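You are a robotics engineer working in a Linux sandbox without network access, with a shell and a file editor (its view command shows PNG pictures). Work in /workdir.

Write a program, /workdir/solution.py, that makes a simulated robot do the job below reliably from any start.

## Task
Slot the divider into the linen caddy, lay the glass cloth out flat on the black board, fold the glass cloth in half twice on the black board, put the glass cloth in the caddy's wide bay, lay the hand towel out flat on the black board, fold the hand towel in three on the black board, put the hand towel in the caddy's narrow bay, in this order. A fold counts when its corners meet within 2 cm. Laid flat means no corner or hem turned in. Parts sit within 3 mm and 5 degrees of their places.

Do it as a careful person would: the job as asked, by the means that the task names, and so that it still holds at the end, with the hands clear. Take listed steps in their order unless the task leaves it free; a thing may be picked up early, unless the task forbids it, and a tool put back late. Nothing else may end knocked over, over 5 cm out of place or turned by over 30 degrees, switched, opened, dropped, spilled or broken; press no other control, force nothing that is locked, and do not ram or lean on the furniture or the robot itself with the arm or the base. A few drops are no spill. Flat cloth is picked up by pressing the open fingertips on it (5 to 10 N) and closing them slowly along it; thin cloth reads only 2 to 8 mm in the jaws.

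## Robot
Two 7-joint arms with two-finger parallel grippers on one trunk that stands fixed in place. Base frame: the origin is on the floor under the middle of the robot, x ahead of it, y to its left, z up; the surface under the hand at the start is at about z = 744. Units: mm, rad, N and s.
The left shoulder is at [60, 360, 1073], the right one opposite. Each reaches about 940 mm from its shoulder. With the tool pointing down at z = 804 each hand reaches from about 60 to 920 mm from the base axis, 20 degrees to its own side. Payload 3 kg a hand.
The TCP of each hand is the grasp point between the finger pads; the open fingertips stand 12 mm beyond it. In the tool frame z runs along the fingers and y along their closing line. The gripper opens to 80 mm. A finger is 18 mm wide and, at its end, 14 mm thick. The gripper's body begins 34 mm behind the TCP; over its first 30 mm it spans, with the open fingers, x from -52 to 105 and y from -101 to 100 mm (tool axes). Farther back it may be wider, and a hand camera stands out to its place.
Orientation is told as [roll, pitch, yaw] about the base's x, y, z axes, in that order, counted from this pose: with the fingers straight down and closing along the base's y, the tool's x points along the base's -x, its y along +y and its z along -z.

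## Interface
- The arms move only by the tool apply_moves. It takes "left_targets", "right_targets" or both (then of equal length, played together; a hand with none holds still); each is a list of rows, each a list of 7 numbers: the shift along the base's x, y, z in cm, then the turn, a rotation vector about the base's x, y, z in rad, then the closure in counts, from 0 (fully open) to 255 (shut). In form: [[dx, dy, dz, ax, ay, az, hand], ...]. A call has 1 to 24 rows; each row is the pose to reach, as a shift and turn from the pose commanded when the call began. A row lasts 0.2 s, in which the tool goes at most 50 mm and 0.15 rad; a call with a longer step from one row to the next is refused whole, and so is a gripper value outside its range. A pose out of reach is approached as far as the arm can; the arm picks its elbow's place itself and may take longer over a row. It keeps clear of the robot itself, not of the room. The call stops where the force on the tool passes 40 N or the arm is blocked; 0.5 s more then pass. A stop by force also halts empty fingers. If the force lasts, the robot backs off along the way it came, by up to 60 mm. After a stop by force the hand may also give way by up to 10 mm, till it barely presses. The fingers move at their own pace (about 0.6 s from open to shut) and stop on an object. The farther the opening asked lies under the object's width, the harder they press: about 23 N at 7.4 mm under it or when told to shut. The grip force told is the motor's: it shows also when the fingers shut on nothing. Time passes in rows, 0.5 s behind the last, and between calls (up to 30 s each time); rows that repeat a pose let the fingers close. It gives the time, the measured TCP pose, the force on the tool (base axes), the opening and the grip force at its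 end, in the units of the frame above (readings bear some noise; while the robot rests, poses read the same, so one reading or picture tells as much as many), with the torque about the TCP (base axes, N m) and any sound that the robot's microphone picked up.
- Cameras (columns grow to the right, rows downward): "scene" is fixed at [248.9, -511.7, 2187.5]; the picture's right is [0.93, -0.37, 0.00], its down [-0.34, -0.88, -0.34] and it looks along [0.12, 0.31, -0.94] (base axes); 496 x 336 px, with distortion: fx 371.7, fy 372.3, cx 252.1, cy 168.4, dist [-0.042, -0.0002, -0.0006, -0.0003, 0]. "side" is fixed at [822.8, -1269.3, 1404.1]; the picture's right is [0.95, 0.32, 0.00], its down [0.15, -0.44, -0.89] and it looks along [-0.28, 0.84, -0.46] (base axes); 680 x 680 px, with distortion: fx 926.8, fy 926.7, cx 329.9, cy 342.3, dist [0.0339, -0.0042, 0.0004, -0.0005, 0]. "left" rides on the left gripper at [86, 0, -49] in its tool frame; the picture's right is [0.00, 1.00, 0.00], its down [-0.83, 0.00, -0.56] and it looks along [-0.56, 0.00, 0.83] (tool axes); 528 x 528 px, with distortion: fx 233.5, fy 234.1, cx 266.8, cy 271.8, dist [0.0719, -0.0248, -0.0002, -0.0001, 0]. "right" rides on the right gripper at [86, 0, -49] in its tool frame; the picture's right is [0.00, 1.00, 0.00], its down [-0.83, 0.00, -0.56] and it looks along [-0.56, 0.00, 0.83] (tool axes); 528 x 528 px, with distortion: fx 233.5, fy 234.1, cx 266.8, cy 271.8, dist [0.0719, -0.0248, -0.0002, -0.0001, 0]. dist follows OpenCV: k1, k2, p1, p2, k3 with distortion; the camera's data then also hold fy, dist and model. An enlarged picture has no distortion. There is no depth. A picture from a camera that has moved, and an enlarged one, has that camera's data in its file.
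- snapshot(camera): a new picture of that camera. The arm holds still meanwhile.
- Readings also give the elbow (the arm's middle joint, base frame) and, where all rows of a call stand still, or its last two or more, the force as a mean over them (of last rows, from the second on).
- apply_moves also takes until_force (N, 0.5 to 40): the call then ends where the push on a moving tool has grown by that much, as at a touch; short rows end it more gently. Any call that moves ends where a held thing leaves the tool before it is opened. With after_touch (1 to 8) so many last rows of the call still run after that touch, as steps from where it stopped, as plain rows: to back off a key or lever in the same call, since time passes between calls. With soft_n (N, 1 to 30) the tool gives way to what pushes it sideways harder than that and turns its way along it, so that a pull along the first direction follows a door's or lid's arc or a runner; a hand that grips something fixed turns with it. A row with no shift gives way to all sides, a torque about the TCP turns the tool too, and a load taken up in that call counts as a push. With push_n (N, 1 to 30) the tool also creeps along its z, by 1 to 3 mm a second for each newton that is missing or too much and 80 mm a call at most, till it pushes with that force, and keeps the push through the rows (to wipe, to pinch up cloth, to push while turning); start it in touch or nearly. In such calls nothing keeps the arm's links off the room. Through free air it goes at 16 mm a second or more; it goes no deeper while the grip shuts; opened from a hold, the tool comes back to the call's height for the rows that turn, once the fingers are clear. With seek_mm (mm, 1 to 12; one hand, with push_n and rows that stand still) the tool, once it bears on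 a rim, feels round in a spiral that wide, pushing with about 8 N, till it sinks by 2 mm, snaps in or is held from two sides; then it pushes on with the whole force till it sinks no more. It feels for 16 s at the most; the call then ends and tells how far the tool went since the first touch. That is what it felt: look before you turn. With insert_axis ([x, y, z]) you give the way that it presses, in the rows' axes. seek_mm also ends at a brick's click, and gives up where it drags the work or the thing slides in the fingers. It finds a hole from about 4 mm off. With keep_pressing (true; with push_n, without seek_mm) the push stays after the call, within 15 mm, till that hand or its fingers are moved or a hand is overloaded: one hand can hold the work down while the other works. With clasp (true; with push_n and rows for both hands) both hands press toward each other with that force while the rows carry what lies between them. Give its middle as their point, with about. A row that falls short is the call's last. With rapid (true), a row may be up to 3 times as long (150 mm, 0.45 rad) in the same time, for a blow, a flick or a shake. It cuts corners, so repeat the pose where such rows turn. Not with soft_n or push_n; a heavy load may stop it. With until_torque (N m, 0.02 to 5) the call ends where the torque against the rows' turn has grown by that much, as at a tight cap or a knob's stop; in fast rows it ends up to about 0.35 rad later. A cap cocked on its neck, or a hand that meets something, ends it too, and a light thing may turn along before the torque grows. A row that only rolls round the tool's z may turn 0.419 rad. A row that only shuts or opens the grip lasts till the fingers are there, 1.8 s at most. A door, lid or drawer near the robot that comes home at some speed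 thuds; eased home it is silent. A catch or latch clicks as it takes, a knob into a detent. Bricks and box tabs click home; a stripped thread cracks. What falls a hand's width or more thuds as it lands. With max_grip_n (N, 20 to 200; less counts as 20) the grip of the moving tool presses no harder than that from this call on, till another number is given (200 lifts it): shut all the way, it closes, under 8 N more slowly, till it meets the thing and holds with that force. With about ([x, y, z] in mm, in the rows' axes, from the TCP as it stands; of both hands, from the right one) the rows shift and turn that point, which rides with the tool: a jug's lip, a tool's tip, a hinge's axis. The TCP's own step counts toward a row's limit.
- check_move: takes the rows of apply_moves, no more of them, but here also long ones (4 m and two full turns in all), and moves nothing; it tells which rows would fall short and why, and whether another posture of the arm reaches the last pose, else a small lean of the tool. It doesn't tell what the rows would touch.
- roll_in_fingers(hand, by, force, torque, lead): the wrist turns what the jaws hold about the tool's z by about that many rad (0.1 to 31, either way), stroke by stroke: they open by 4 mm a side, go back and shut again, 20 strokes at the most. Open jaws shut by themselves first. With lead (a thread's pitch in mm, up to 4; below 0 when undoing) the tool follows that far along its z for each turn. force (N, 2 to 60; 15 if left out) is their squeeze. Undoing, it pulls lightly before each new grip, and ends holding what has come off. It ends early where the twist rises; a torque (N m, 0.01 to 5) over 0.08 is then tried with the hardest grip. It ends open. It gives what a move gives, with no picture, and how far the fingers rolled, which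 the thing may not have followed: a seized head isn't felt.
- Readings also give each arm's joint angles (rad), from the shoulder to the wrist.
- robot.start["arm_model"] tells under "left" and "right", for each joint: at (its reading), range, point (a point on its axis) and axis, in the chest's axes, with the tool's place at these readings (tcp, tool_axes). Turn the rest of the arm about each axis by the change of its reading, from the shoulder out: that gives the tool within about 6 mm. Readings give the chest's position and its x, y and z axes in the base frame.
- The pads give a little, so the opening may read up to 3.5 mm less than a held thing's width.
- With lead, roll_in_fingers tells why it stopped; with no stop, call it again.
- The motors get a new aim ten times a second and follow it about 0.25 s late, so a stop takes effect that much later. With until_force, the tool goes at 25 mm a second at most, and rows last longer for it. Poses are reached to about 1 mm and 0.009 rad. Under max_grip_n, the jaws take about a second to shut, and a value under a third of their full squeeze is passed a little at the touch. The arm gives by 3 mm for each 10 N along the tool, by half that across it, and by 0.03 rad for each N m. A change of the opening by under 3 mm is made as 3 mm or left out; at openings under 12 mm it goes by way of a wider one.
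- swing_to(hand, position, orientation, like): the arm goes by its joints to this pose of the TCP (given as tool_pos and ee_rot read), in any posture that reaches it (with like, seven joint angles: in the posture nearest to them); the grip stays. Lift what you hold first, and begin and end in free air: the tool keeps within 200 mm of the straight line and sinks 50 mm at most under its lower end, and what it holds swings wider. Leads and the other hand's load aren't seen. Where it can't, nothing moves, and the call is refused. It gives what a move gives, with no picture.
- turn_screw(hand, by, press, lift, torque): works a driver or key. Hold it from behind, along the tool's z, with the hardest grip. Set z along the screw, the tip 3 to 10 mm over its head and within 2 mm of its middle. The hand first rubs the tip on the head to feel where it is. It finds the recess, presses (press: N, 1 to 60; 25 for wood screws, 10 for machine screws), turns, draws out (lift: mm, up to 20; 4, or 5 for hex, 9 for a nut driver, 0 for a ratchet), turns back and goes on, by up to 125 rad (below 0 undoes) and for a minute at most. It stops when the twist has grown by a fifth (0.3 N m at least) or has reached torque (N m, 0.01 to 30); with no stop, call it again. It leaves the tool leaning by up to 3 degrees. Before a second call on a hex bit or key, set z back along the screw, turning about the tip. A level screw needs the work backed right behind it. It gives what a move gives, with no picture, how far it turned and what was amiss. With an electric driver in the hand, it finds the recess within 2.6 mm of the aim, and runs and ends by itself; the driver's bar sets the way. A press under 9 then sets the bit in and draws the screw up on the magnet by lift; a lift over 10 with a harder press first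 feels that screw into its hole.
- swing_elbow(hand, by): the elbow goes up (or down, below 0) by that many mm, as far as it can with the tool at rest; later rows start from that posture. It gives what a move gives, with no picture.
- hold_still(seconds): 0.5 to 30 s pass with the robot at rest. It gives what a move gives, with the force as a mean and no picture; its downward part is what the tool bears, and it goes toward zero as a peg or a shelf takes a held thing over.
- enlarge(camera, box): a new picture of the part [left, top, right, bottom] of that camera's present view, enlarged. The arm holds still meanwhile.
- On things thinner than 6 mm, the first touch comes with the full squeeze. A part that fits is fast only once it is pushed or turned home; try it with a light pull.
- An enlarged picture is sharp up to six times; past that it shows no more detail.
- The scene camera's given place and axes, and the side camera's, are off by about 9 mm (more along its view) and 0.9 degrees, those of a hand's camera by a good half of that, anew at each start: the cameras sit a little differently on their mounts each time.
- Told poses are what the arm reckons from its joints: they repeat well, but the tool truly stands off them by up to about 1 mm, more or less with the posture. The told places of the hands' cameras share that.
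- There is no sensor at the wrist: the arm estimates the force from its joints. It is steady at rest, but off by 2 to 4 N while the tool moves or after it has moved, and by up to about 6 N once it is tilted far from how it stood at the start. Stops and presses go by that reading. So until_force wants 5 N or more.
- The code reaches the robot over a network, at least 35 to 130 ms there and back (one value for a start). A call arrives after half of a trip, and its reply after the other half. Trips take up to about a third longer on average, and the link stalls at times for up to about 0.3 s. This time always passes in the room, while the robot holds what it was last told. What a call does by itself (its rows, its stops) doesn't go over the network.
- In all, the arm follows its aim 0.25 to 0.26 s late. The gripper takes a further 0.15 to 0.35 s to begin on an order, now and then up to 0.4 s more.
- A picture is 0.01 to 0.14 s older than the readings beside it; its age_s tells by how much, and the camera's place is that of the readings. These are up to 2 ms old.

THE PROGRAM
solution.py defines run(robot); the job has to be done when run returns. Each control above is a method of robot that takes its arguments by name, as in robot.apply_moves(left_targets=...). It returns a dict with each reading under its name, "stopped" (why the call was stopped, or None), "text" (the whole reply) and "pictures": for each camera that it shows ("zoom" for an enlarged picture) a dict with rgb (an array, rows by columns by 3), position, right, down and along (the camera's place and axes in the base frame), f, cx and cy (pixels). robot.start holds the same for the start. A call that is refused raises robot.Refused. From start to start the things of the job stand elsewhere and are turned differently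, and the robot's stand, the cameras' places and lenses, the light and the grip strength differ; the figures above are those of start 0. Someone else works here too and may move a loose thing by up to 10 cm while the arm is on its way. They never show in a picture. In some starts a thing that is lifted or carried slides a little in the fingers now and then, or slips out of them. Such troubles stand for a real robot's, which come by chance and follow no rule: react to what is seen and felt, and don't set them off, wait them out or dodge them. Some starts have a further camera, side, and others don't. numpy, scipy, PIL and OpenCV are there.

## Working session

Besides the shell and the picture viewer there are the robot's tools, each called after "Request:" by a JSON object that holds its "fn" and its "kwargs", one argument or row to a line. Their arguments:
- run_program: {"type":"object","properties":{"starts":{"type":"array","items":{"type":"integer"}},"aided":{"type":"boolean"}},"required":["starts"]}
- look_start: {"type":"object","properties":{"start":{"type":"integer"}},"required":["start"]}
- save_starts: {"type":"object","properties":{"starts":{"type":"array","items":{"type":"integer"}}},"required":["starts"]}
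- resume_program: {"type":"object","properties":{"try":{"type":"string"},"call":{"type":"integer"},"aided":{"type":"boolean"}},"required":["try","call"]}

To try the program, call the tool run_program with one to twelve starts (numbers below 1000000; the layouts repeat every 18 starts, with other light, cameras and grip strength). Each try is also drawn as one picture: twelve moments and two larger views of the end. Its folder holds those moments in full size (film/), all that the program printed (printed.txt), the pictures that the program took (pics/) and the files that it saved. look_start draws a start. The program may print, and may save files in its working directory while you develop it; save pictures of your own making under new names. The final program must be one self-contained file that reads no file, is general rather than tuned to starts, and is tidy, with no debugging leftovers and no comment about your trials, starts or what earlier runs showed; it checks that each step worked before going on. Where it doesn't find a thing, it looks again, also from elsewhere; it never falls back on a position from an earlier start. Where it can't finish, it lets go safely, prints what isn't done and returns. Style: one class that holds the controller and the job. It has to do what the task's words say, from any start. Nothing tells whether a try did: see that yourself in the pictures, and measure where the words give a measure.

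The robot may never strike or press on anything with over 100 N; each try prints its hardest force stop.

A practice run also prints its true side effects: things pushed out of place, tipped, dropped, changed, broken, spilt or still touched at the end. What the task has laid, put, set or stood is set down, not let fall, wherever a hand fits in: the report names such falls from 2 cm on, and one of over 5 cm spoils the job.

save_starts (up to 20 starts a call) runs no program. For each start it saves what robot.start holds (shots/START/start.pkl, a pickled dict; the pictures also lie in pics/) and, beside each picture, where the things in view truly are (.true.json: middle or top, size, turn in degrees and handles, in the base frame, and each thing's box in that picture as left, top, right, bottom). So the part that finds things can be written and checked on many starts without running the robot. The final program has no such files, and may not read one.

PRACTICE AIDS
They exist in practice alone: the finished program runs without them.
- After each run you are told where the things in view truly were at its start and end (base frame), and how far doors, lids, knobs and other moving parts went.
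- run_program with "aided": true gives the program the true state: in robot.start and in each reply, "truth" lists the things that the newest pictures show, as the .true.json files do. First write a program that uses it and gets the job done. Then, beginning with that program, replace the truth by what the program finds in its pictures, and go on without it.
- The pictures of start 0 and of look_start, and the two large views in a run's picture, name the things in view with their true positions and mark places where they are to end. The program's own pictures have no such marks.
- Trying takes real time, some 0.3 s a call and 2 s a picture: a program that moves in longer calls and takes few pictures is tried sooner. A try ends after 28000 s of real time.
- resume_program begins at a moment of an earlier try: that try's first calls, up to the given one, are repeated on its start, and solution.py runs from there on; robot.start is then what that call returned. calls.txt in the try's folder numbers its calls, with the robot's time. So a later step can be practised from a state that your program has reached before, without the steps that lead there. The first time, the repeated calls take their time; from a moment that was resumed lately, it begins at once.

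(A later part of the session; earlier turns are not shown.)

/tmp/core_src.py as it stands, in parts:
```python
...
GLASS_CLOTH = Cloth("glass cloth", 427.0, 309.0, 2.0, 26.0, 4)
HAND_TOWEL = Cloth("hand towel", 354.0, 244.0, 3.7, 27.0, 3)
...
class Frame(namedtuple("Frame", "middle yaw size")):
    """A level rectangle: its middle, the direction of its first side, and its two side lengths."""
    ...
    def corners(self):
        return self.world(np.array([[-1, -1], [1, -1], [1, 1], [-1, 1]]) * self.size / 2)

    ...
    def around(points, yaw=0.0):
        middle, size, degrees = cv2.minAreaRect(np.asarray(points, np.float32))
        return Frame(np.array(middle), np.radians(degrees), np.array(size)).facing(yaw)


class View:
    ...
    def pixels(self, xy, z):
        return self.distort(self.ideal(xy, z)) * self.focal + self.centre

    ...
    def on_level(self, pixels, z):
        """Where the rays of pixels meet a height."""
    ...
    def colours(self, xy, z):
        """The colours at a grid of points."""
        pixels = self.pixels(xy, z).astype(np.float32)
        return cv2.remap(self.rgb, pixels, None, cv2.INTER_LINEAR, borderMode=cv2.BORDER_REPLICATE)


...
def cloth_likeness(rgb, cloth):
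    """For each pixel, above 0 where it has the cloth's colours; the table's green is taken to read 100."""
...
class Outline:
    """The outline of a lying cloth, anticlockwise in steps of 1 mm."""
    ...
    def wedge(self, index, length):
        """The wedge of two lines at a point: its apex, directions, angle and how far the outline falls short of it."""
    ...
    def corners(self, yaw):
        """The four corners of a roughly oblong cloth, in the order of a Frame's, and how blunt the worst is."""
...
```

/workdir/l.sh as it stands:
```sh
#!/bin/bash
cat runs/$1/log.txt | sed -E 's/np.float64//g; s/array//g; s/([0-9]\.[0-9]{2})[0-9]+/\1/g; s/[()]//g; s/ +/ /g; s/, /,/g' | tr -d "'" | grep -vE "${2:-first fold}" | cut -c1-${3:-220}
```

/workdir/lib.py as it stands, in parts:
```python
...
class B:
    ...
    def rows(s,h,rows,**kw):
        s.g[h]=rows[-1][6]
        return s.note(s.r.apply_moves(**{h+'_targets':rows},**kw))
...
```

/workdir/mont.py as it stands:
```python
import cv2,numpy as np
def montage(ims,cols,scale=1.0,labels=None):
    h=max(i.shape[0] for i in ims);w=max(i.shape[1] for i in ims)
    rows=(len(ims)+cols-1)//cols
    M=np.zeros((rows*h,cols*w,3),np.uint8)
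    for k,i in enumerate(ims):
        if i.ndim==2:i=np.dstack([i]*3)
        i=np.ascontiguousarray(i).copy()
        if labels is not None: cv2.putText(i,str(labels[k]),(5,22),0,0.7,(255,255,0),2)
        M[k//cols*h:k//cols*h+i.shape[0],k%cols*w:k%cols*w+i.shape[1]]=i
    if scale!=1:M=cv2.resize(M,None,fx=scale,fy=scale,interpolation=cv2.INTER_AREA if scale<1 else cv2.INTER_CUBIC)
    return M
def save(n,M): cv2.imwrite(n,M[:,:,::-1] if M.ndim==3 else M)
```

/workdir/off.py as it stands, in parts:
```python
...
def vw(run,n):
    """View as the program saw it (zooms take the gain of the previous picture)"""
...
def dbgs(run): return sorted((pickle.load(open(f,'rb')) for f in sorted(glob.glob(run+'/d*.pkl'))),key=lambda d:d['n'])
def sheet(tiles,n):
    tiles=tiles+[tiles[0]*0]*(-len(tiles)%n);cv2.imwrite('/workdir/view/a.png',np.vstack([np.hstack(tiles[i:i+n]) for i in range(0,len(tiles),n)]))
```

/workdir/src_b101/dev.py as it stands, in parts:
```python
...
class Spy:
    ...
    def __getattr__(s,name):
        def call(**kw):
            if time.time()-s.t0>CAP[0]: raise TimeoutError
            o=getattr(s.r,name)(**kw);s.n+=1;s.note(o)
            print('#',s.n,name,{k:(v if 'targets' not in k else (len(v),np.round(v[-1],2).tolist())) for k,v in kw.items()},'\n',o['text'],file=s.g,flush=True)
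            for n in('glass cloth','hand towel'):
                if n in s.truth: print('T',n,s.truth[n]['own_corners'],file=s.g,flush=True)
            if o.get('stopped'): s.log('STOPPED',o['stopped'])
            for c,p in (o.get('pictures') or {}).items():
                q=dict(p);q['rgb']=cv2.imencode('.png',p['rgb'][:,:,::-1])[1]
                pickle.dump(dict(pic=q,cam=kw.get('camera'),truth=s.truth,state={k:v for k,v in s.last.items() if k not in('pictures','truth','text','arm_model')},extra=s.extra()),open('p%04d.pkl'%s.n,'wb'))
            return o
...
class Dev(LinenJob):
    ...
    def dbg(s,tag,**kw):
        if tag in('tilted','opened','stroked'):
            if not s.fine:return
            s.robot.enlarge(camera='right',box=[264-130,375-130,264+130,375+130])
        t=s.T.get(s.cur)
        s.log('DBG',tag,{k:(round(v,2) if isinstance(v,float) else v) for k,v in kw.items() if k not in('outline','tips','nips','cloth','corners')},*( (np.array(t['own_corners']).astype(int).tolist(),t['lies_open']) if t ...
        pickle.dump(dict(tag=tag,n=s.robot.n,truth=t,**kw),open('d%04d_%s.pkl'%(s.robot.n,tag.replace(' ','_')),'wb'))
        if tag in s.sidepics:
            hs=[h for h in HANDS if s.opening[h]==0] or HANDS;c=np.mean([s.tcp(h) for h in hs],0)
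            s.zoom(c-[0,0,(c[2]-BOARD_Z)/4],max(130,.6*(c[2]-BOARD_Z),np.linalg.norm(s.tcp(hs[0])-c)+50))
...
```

View /workdir/view/a.png

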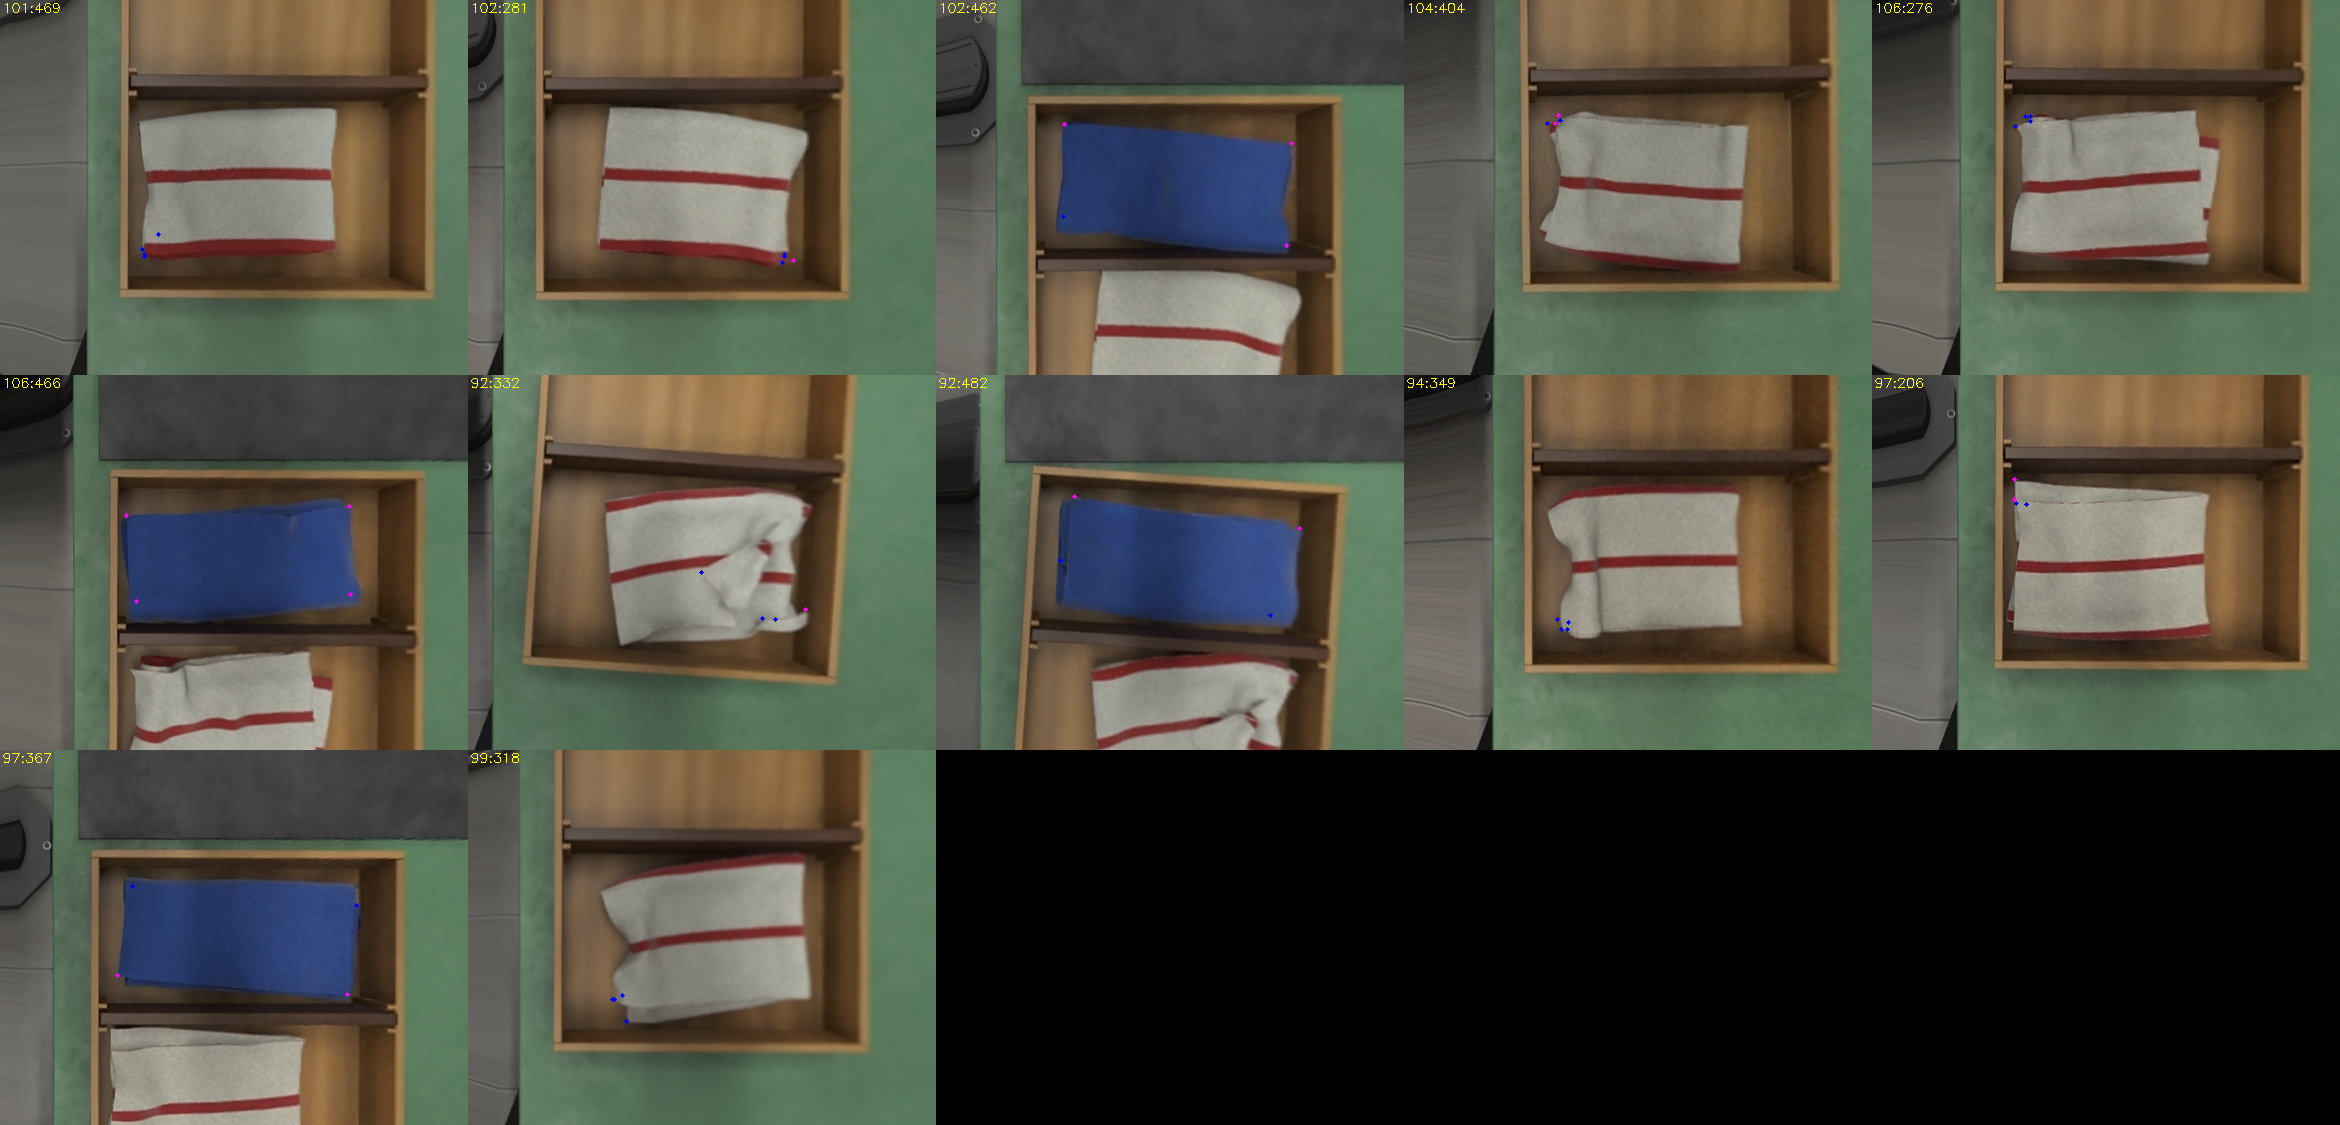

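```bash
cd /workdir && cat off.py && cat > /tmp/a.py <<'E'
from off import *
tiles=[]
for run in sorted(glob.glob('runs/101_*')+glob.glob('runs/099_*')):
    for d in dbgs(run):
        if d['tag']=='stowed' and d['truth']['name'][0]=='g':
            v,p=vw(run,d['n']);c=np.array(d['truth']['centre'][:2])
            t=np.arange(-200,200.);g=c+np.stack(np.meshgrid(t,-t),-1)
            rgb=v.colours(g,750.);L=cloth_likeness(rgb,GLASS_CLOTH)
            im=np.clip(rgb,0,255).astype(np.uint8)[:,:,::-1].copy()
            im[L>0]=(0,255,255);im[L>.18]=(255,255,255)
            cv2.putText(im,run[5:],(2,12),0,.45,(0,0,255),1);tiles.append(im)
            print(run,np.median(rgb[160:240,160:240].reshape(-1,3),0),rgb[20,200])
sheet(tiles,5)
E
rm -f view/a.png; PYTHONPATH=. python3 /tmp/a.py
```

```text
import glob,pickle,os,sys,time
import numpy as np,cv2
from mont import *
np.set_printoptions(precision=2,suppress=True,linewidth=200)
for f in sorted(glob.glob('/workdir/src/[a-y]*_*.py')): pass
_src=''.join(open(f).read() for f in sorted(glob.glob('/workdir/src/[a-y]*_*.py')))
open('/tmp/core_src.py','w').write(_src)
exec(compile(_src,'/tmp/core_src.py','exec'))
def load(f):
    d=pickle.load(open(f,'rb'));d['pic']['rgb']=np.ascontiguousarray(cv2.imdecode(d['pic']['rgb'],1)[:,:,::-1]);d['file']=f;return d
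def loadrun(r): return [load(f) for f in sorted(glob.glob(r+'/p*.pkl'))]
def vw(run,n):
    """View as the program saw it (zooms take the gain of the previous picture)"""
    d=load(run+'/p%04d.pkl'%n);e=d['extra'];c=d['cam'];v=View(d['pic'],e['mount'].get(c),e['tint'].get(c,1.))
    if d['pic']['f']>245 and c in HANDS:
        for m in range(n-1,n-4,-1):
            if os.path.exists(run+'/p%04d.pkl'%m): v.gain=vw(run,m)[0].gain;break
    else:
        rgb=v.rgb;top=is_green(cv2.blur(rgb,(5,5)))&prism_mask(v,Frame(*e['table']),TABLE_Z,TABLE_Z)
        if top.sum()>200:v.gain=v.gain*100/np.percentile(rgb[top][:,1],60)
    return v,d
def dbgs(run): return sorted((pickle.load(open(f,'rb')) for f in sorted(glob.glob(run+'/d*.pkl'))),key=lambda d:d['n'])
def sheet(tiles,n):
    tiles=tiles+[tiles[0]*0]*(-len(tiles)%n);cv2.imwrite('/workdir/view/a.png',np.vstack([np.hstack(tiles[i:i+n]) for i in range(0,len(tiles),n)]))Traceback (most recent call last):
  File "/tmp/a.py", line 1, in <module>
    from off import *
  File "/workdir/off.py", line 2, in <module>
    import numpy as np,cv2
ModuleNotFoundError: No module named 'cv2'
```

View /workdir/view/a.png

```text
The path /workdir/view/a.png does not exist. Please provide a valid path.
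```

```bash
cd /workdir && echo $PYTHONPATH; cp /tmp/a.py a1.py; python3 a1.py
```

```text
runs/099_start72 [120.6  119.24 112.48] [138.61 111.3   76.31]
runs/099_start73 [123.35 121.11 110.27] [120.77  92.25  60.14]
runs/099_start78 [125.94 125.43 116.29] [148.16 115.62  78.1 ]
runs/099_start80 [109.39 107.37  99.52] [112.69  88.5   59.73]
runs/099_start86 [117.62 115.88 106.55] [93.05 68.56 44.32]
runs/099_start89 [121.99 118.95 108.97] [116.69  89.96  59.6 ]
runs/101_start101 [114.32 113.35 106.02] [123.79  98.82  69.06]
runs/101_start102 [137.34 135.87 125.95] [115.71  87.64  56.76]
runs/101_start104 [115.97 114.53 105.43] [119.19  95.86  65.31]
runs/101_start106 [122.83 120.95 111.61] [118.26  90.39  61.47]
runs/101_start92 [137.4  136.04 127.82] [132.37 102.38  67.78]
runs/101_start94 [126.22 123.32 112.61] [117.31  87.62  58.68]
runs/101_start97 [128.26 125.84 115.27] [134.82 104.83  70.78]
runs/101_start99 [110.98 109.89 102.68] [116.36  89.78  60.74]
```

View /workdir/view/a.png

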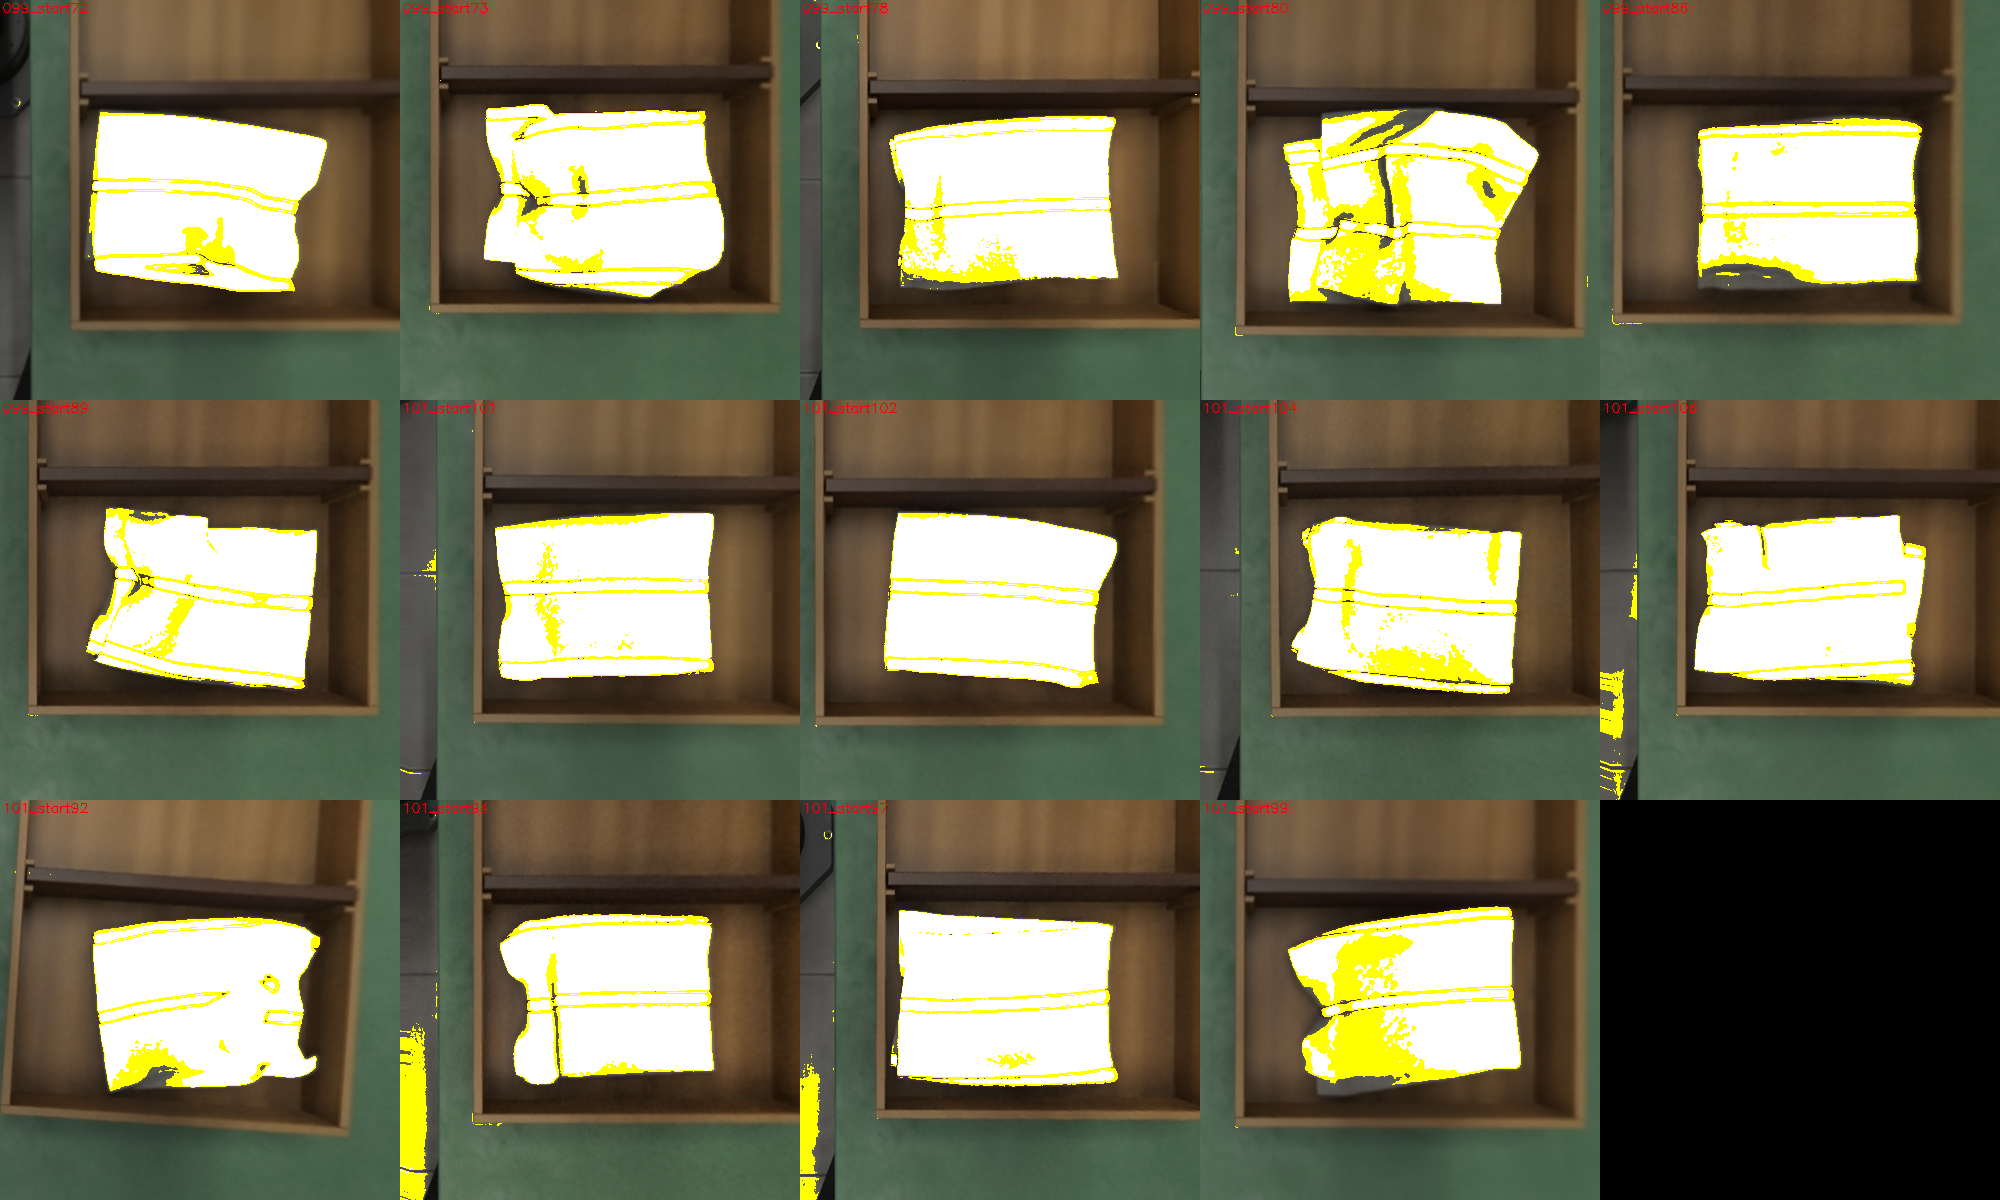

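```bash
cd /workdir && rm -f view/a.png; python3 ov.py 9 220 101 91 101 105 | tail -3; for s in 91 101 105; do echo == $s; grep -E 'flat\?|first fold' runs/101_start$s/log.txt | sed -E 's/([0-9]\.[0-9]{2})[0-9]+/\1/g' | awk '$(NF-1)>0.9 || /first/' | cut -c1-110; done
```

```text
== 91
[117 209|636] flat? [ 11.  -26.9   5.9 -53.4] 21.44 7.99 9.07 0.91 2.35
[130 243|745] flat? [-62.1  10.7 -18.4  13.5] -28.70 8.88 5.37 0.92 -19.88
[145 272|822] flat? [ 8.9 -3.4 12.2  6.4] -3.16 8.97 6.25 1.03 3.75
[163 305|908] flat? [  8.4   9.6   9.  -15. ] -9.50 10.84 13.78 1.02 -27.41
[178 334|983] flat? [8.3 5.6 8.  2.3] -4.42 11.35 7.70 1.02 1.29
[194 364|1079] flat? [-9.6  8.6  8.8  5.3] -13.90 8.50 5.75 1.02 -29.67
[209 393|1167] flat? [ 4.2 -0.6  6.9  6.6] -7.03 8.47 5.92 1.02 2.95
[224 422|1238] flat? [0.9 9.6 7.7 3.8] -5.40 9.06 6.14 1.03 -26.04
[239 451|1317] flat? [5.7 1.8 7.  7.6] 4.24 11.52 7.64 1.02 2.43
[257 489|1410] flat? [ 8.7  9.5 10.4 -8. ] 2.31 9.07 8.88 1.03 -27.72
[272 520|1485] flat? [6.3 1.6 8.4 4.9] 0.20 9.33 6.71 1.03 4.93
[288 554|1575] flat? [-3.7 10.5  9.1  4. ] -8.91 9.43 6.43 1.02 -26.79
[309 591|1658] flat? [5.2 1.2 8.  7.5] -4.18 8.27 4.96 1.03 4.26
[324 617|1732] flat? [-0.9 11.1  8.1  7.5] -3.95 8.59 5.95 1.03 -27.31
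[339 646|1805] flat? [4.3 2.7 6.9 9.3] -3.17 9.80 6.78 1.02 -0.12
[355 676|1890] flat? [-0.1  7.8  8.4  5.7] -4.70 8.35 5.22 1.02 -25.46
[370 705|1974] flat? [4.8 4.3 8.8 7.7] -0.62 11.56 7.26 1.02 2.59
[387 739|2073] flat? [-3.1  8.9  7.2  4.8] -2.51 8.63 5.95 1.02 -26.26
[402 770|2163] flat? [ 3.8 -1.3  7.5  8.2] -2.36 10.20 6.99 1.02 0.89
[418 800|2265] flat? [-6.1  8.4  7.3  3.9] -2.83 8.54 5.31 1.02 -27.42
[433 829|2340] flat? [ 1.4 -7.9  5.5  6.6] -4.65 6.04 5.60 1.02 1.84
[448 859|2431] flat? [-5.5  8.4  6.9  7.1] -0.48 9.64 6.55 1.02 -28.33
[463 889|2528] flat? [1.8 0.2 7.1 9.8] -2.07 8.58 4.89 1.02 2.49
== 101
[173 313|945] flat? [  2.1  -6.3 -25.8   4.9] 17.43 9.38 41.75 0.95 12.98
[189 346|1047] flat? [  2.8   1.6 -12.2  -0.2] 17.69 8.15 5.95 1.00 10.35
[204 378|1137] flat? [  5.1   3.8 -29.5  -4.4] 29.88 10.96 35.95 0.95 -6.83
[221 412|1223] flat? [ -3.2 -31.8   1.8   4. ] 27.04 4.89 21.77 1.00 -10.99
[238 446|1320] flat? [-36.1  -2.8 -11.5   2. ] 44.50 6.65 34.03 0.97 -3.12
[253 473|1397] flat? [  0.5 -28.6 -17.9  -3.2] 40.57 4.12 25.36 0.99 -8.12
[270 502|1477] flat? [  0.4 -14.2   7.6   4.8] 10.72 7.49 9.95 1.02 4.82
[285 532|1557] flat? [ -1.  -16.6   4.8  -7.3] 28.36 6.27 13.00 1.01 6.37
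[310 574|1656] flat? [ -3.1 -11.5   5.    5.9] 9.03 8.19 7.01 1.01 0.38
[325 603|1734] flat? [ 4.  -7.8  7.2 -7.5] 18.49 7.99 8.36 1.01 -0.45
[342 635|1823] flat? [  3.9 -12.    7.9   6.9] 3.65 8.74 7.69 1.02 6.04
[360 659|1880] flat? [-12.7  -8.7   6.8  -6.5] 12.99 7.18 8.25 0.98 11.42
[375 689|1983] flat? [ 2.1 -4.  11.  -3.5] 11.01 6.84 7.25 1.02 -10.35
[375 689|1983] first fold 0.12
== 105
[423 605|1738] flat? [-14.1   7.5 -11.8 -11.8] -7.76 7.19 25.33 0.93 -10.51
[437 626|1786] flat? [  1.5   3.3 -11.7 -11.7] -8.53 5.51 30.73 0.95 -8.05
[486 693|1936] flat? [-12.3  -7.9   2.6   5.2] -7.40 3.14 11.68 1.01 -1.01
[486 693|1936] first fold 0.38
```

View /workdir/view/a.png

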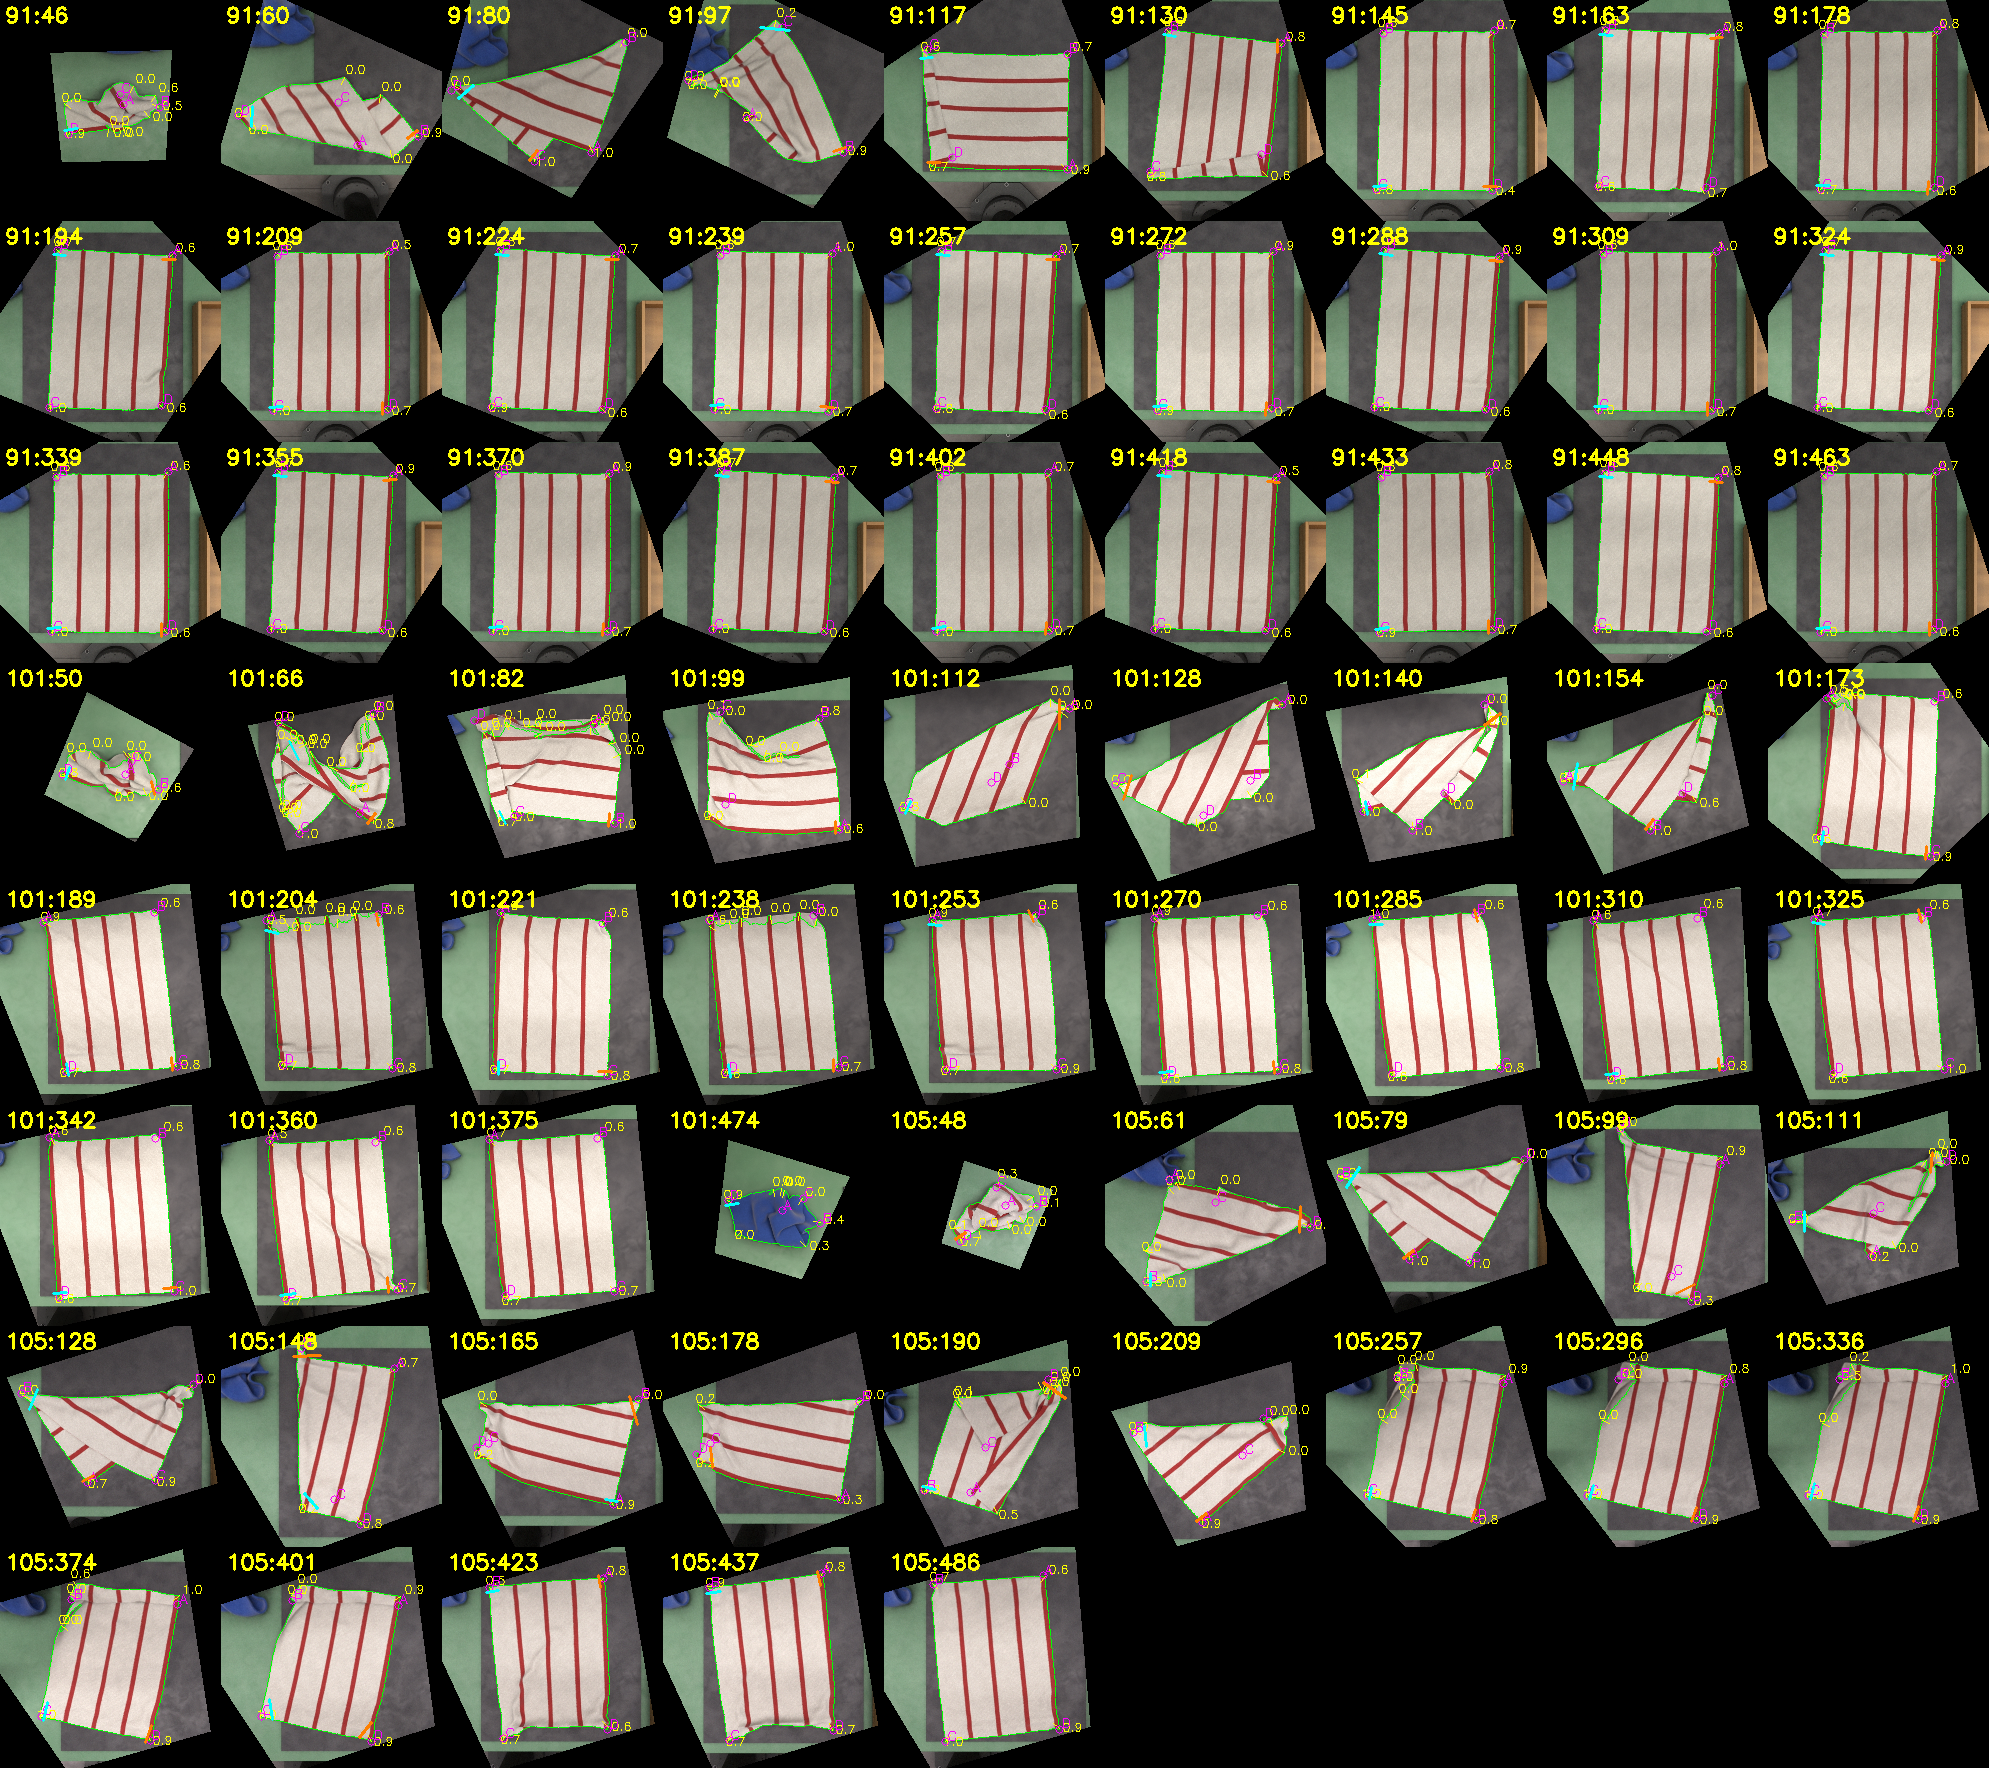

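```bash
cd /workdir && cat > a1.py <<'E'
from off import *
tiles=[];rows=[]
for run in sorted(glob.glob('runs/101_*')+glob.glob('runs/099_*')):
    for d in dbgs(run):
        if d['tag']=='look':
            cl=GLASS_CLOTH if d['truth']['name'][0]=='g' else HAND_TOWEL
            P=d['outline']
            if abs(cv2.contourArea(P.astype(np.float32)))<.97*cl.long*cl.short: continue
            o=Outline.__new__(Outline);o.points=P
            F=Frame.around(P,0.);C=np.array(d['truth']['own_corners'])
            for way in Frame(np.zeros(2),F.yaw,np.ones(2)).corners():
                i=int(np.argmax(P@way));apex=o.wedge(i,55)[0];b=np.linalg.norm(P-apex,axis=1).min()
                c=C[np.argmin(np.linalg.norm(C[:,:2]-apex,axis=1))]
                rows.append((b,run,d['n'],apex,c,d['truth']['lies_open']))
rows.sort(key=lambda r:r[0]);print(len(rows),np.percentile([r[0] for r in rows],[10,50,75,90,95,99]))
print(dbgs('runs/101_start91')[-1]['truth'])
sel=[r for r in rows if r[0]>4.5];sel=[sel[int(k)] for k in np.linspace(0,len(sel)-1,40)]
for b,run,n,apex,c,lo in sel:
    v,p=vw(run,n);t=np.arange(-45,45,.5);g=apex+np.stack(np.meshgrid(t,-t),-1)
    im=np.clip(v.colours(g,746.),0,255).astype(np.uint8)[:,:,::-1].copy()
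    q=v.on_level(v.pixels(c[None,:2],c[2]),746.)[0]-apex;cv2.circle(im,(int((q[0]+45)*2),int((45-q[1])*2)),2,(0,255,0),-1)
    cv2.putText(im,'%s:%d b%.0f z%.0f'%(run[14:],n,b,c[2]-744),(2,12),0,.45,(0,255,255),1);tiles.append(im)
sheet(tiles,10)
E
rm -f view/a.png; python3 a1.py
```

```text
472 [0.5  2.34 4.25 6.88 8.07 9.92]
{'name': 'glass cloth', 'centre': [977.0, -18.0, 995.0], 'corners': [[941.0, -184.0, 1176.0], [992.0, -158.0, 784.0], [1011.0, 152.0, 816.0], [930.0, 116.0, 1173.0]], 'top_z': 1193.0, 'own_corners': [[993.0, -157.0, 768.0], [1000.0, 152.0, 807.0], [930.0, 116.0, 1173.0], [948.0, -176.0, 1170.0]], 'lies_open': 0.16}Traceback (most recent call last):
  File "/workdir/a1.py", line 19, in <module>
    v,p=vw(run,n);t=np.arange(-45,45,.5);g=apex+np.stack(np.meshgrid(t,-t),-1)
        ~~^^^^^^^
  File "/workdir/off.py", line 14, in vw
    d=load(run+'/p%04d.pkl'%n);e=d['extra'];c=d['cam'];v=View(d['pic'],e['mount'].get(c),e['tint'].get(c,1.))
  File "/workdir/off.py", line 10, in load
    d=pickle.load(open(f,'rb'));d['pic']['rgb']=np.ascontiguousarray(cv2.imdecode(d['pic']['rgb'],1)[:,:,::-1]);d['file']=f;return d
                  ~~~~^^^^^^^^
FileNotFoundError: [Errno 2] No such file or directory: 'runs/099_start77/p0492.pkl'
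```

View /workdir/view/a.png

```text
The path /workdir/view/a.png does not exist. Please provide a valid path.
```

```bash
cd /workdir && sed -i "s/sel=\[r for r in rows if r\[0\]>4.5\]/sel=[r for r in rows if r[0]>4.5 and os.path.exists(r[1]+'\/p%04d.pkl'%r[2])]/" a1.py && python3 a1.py | head -1
```

```text
472 [0.5  2.34 4.25 6.88 8.07 9.92]
```

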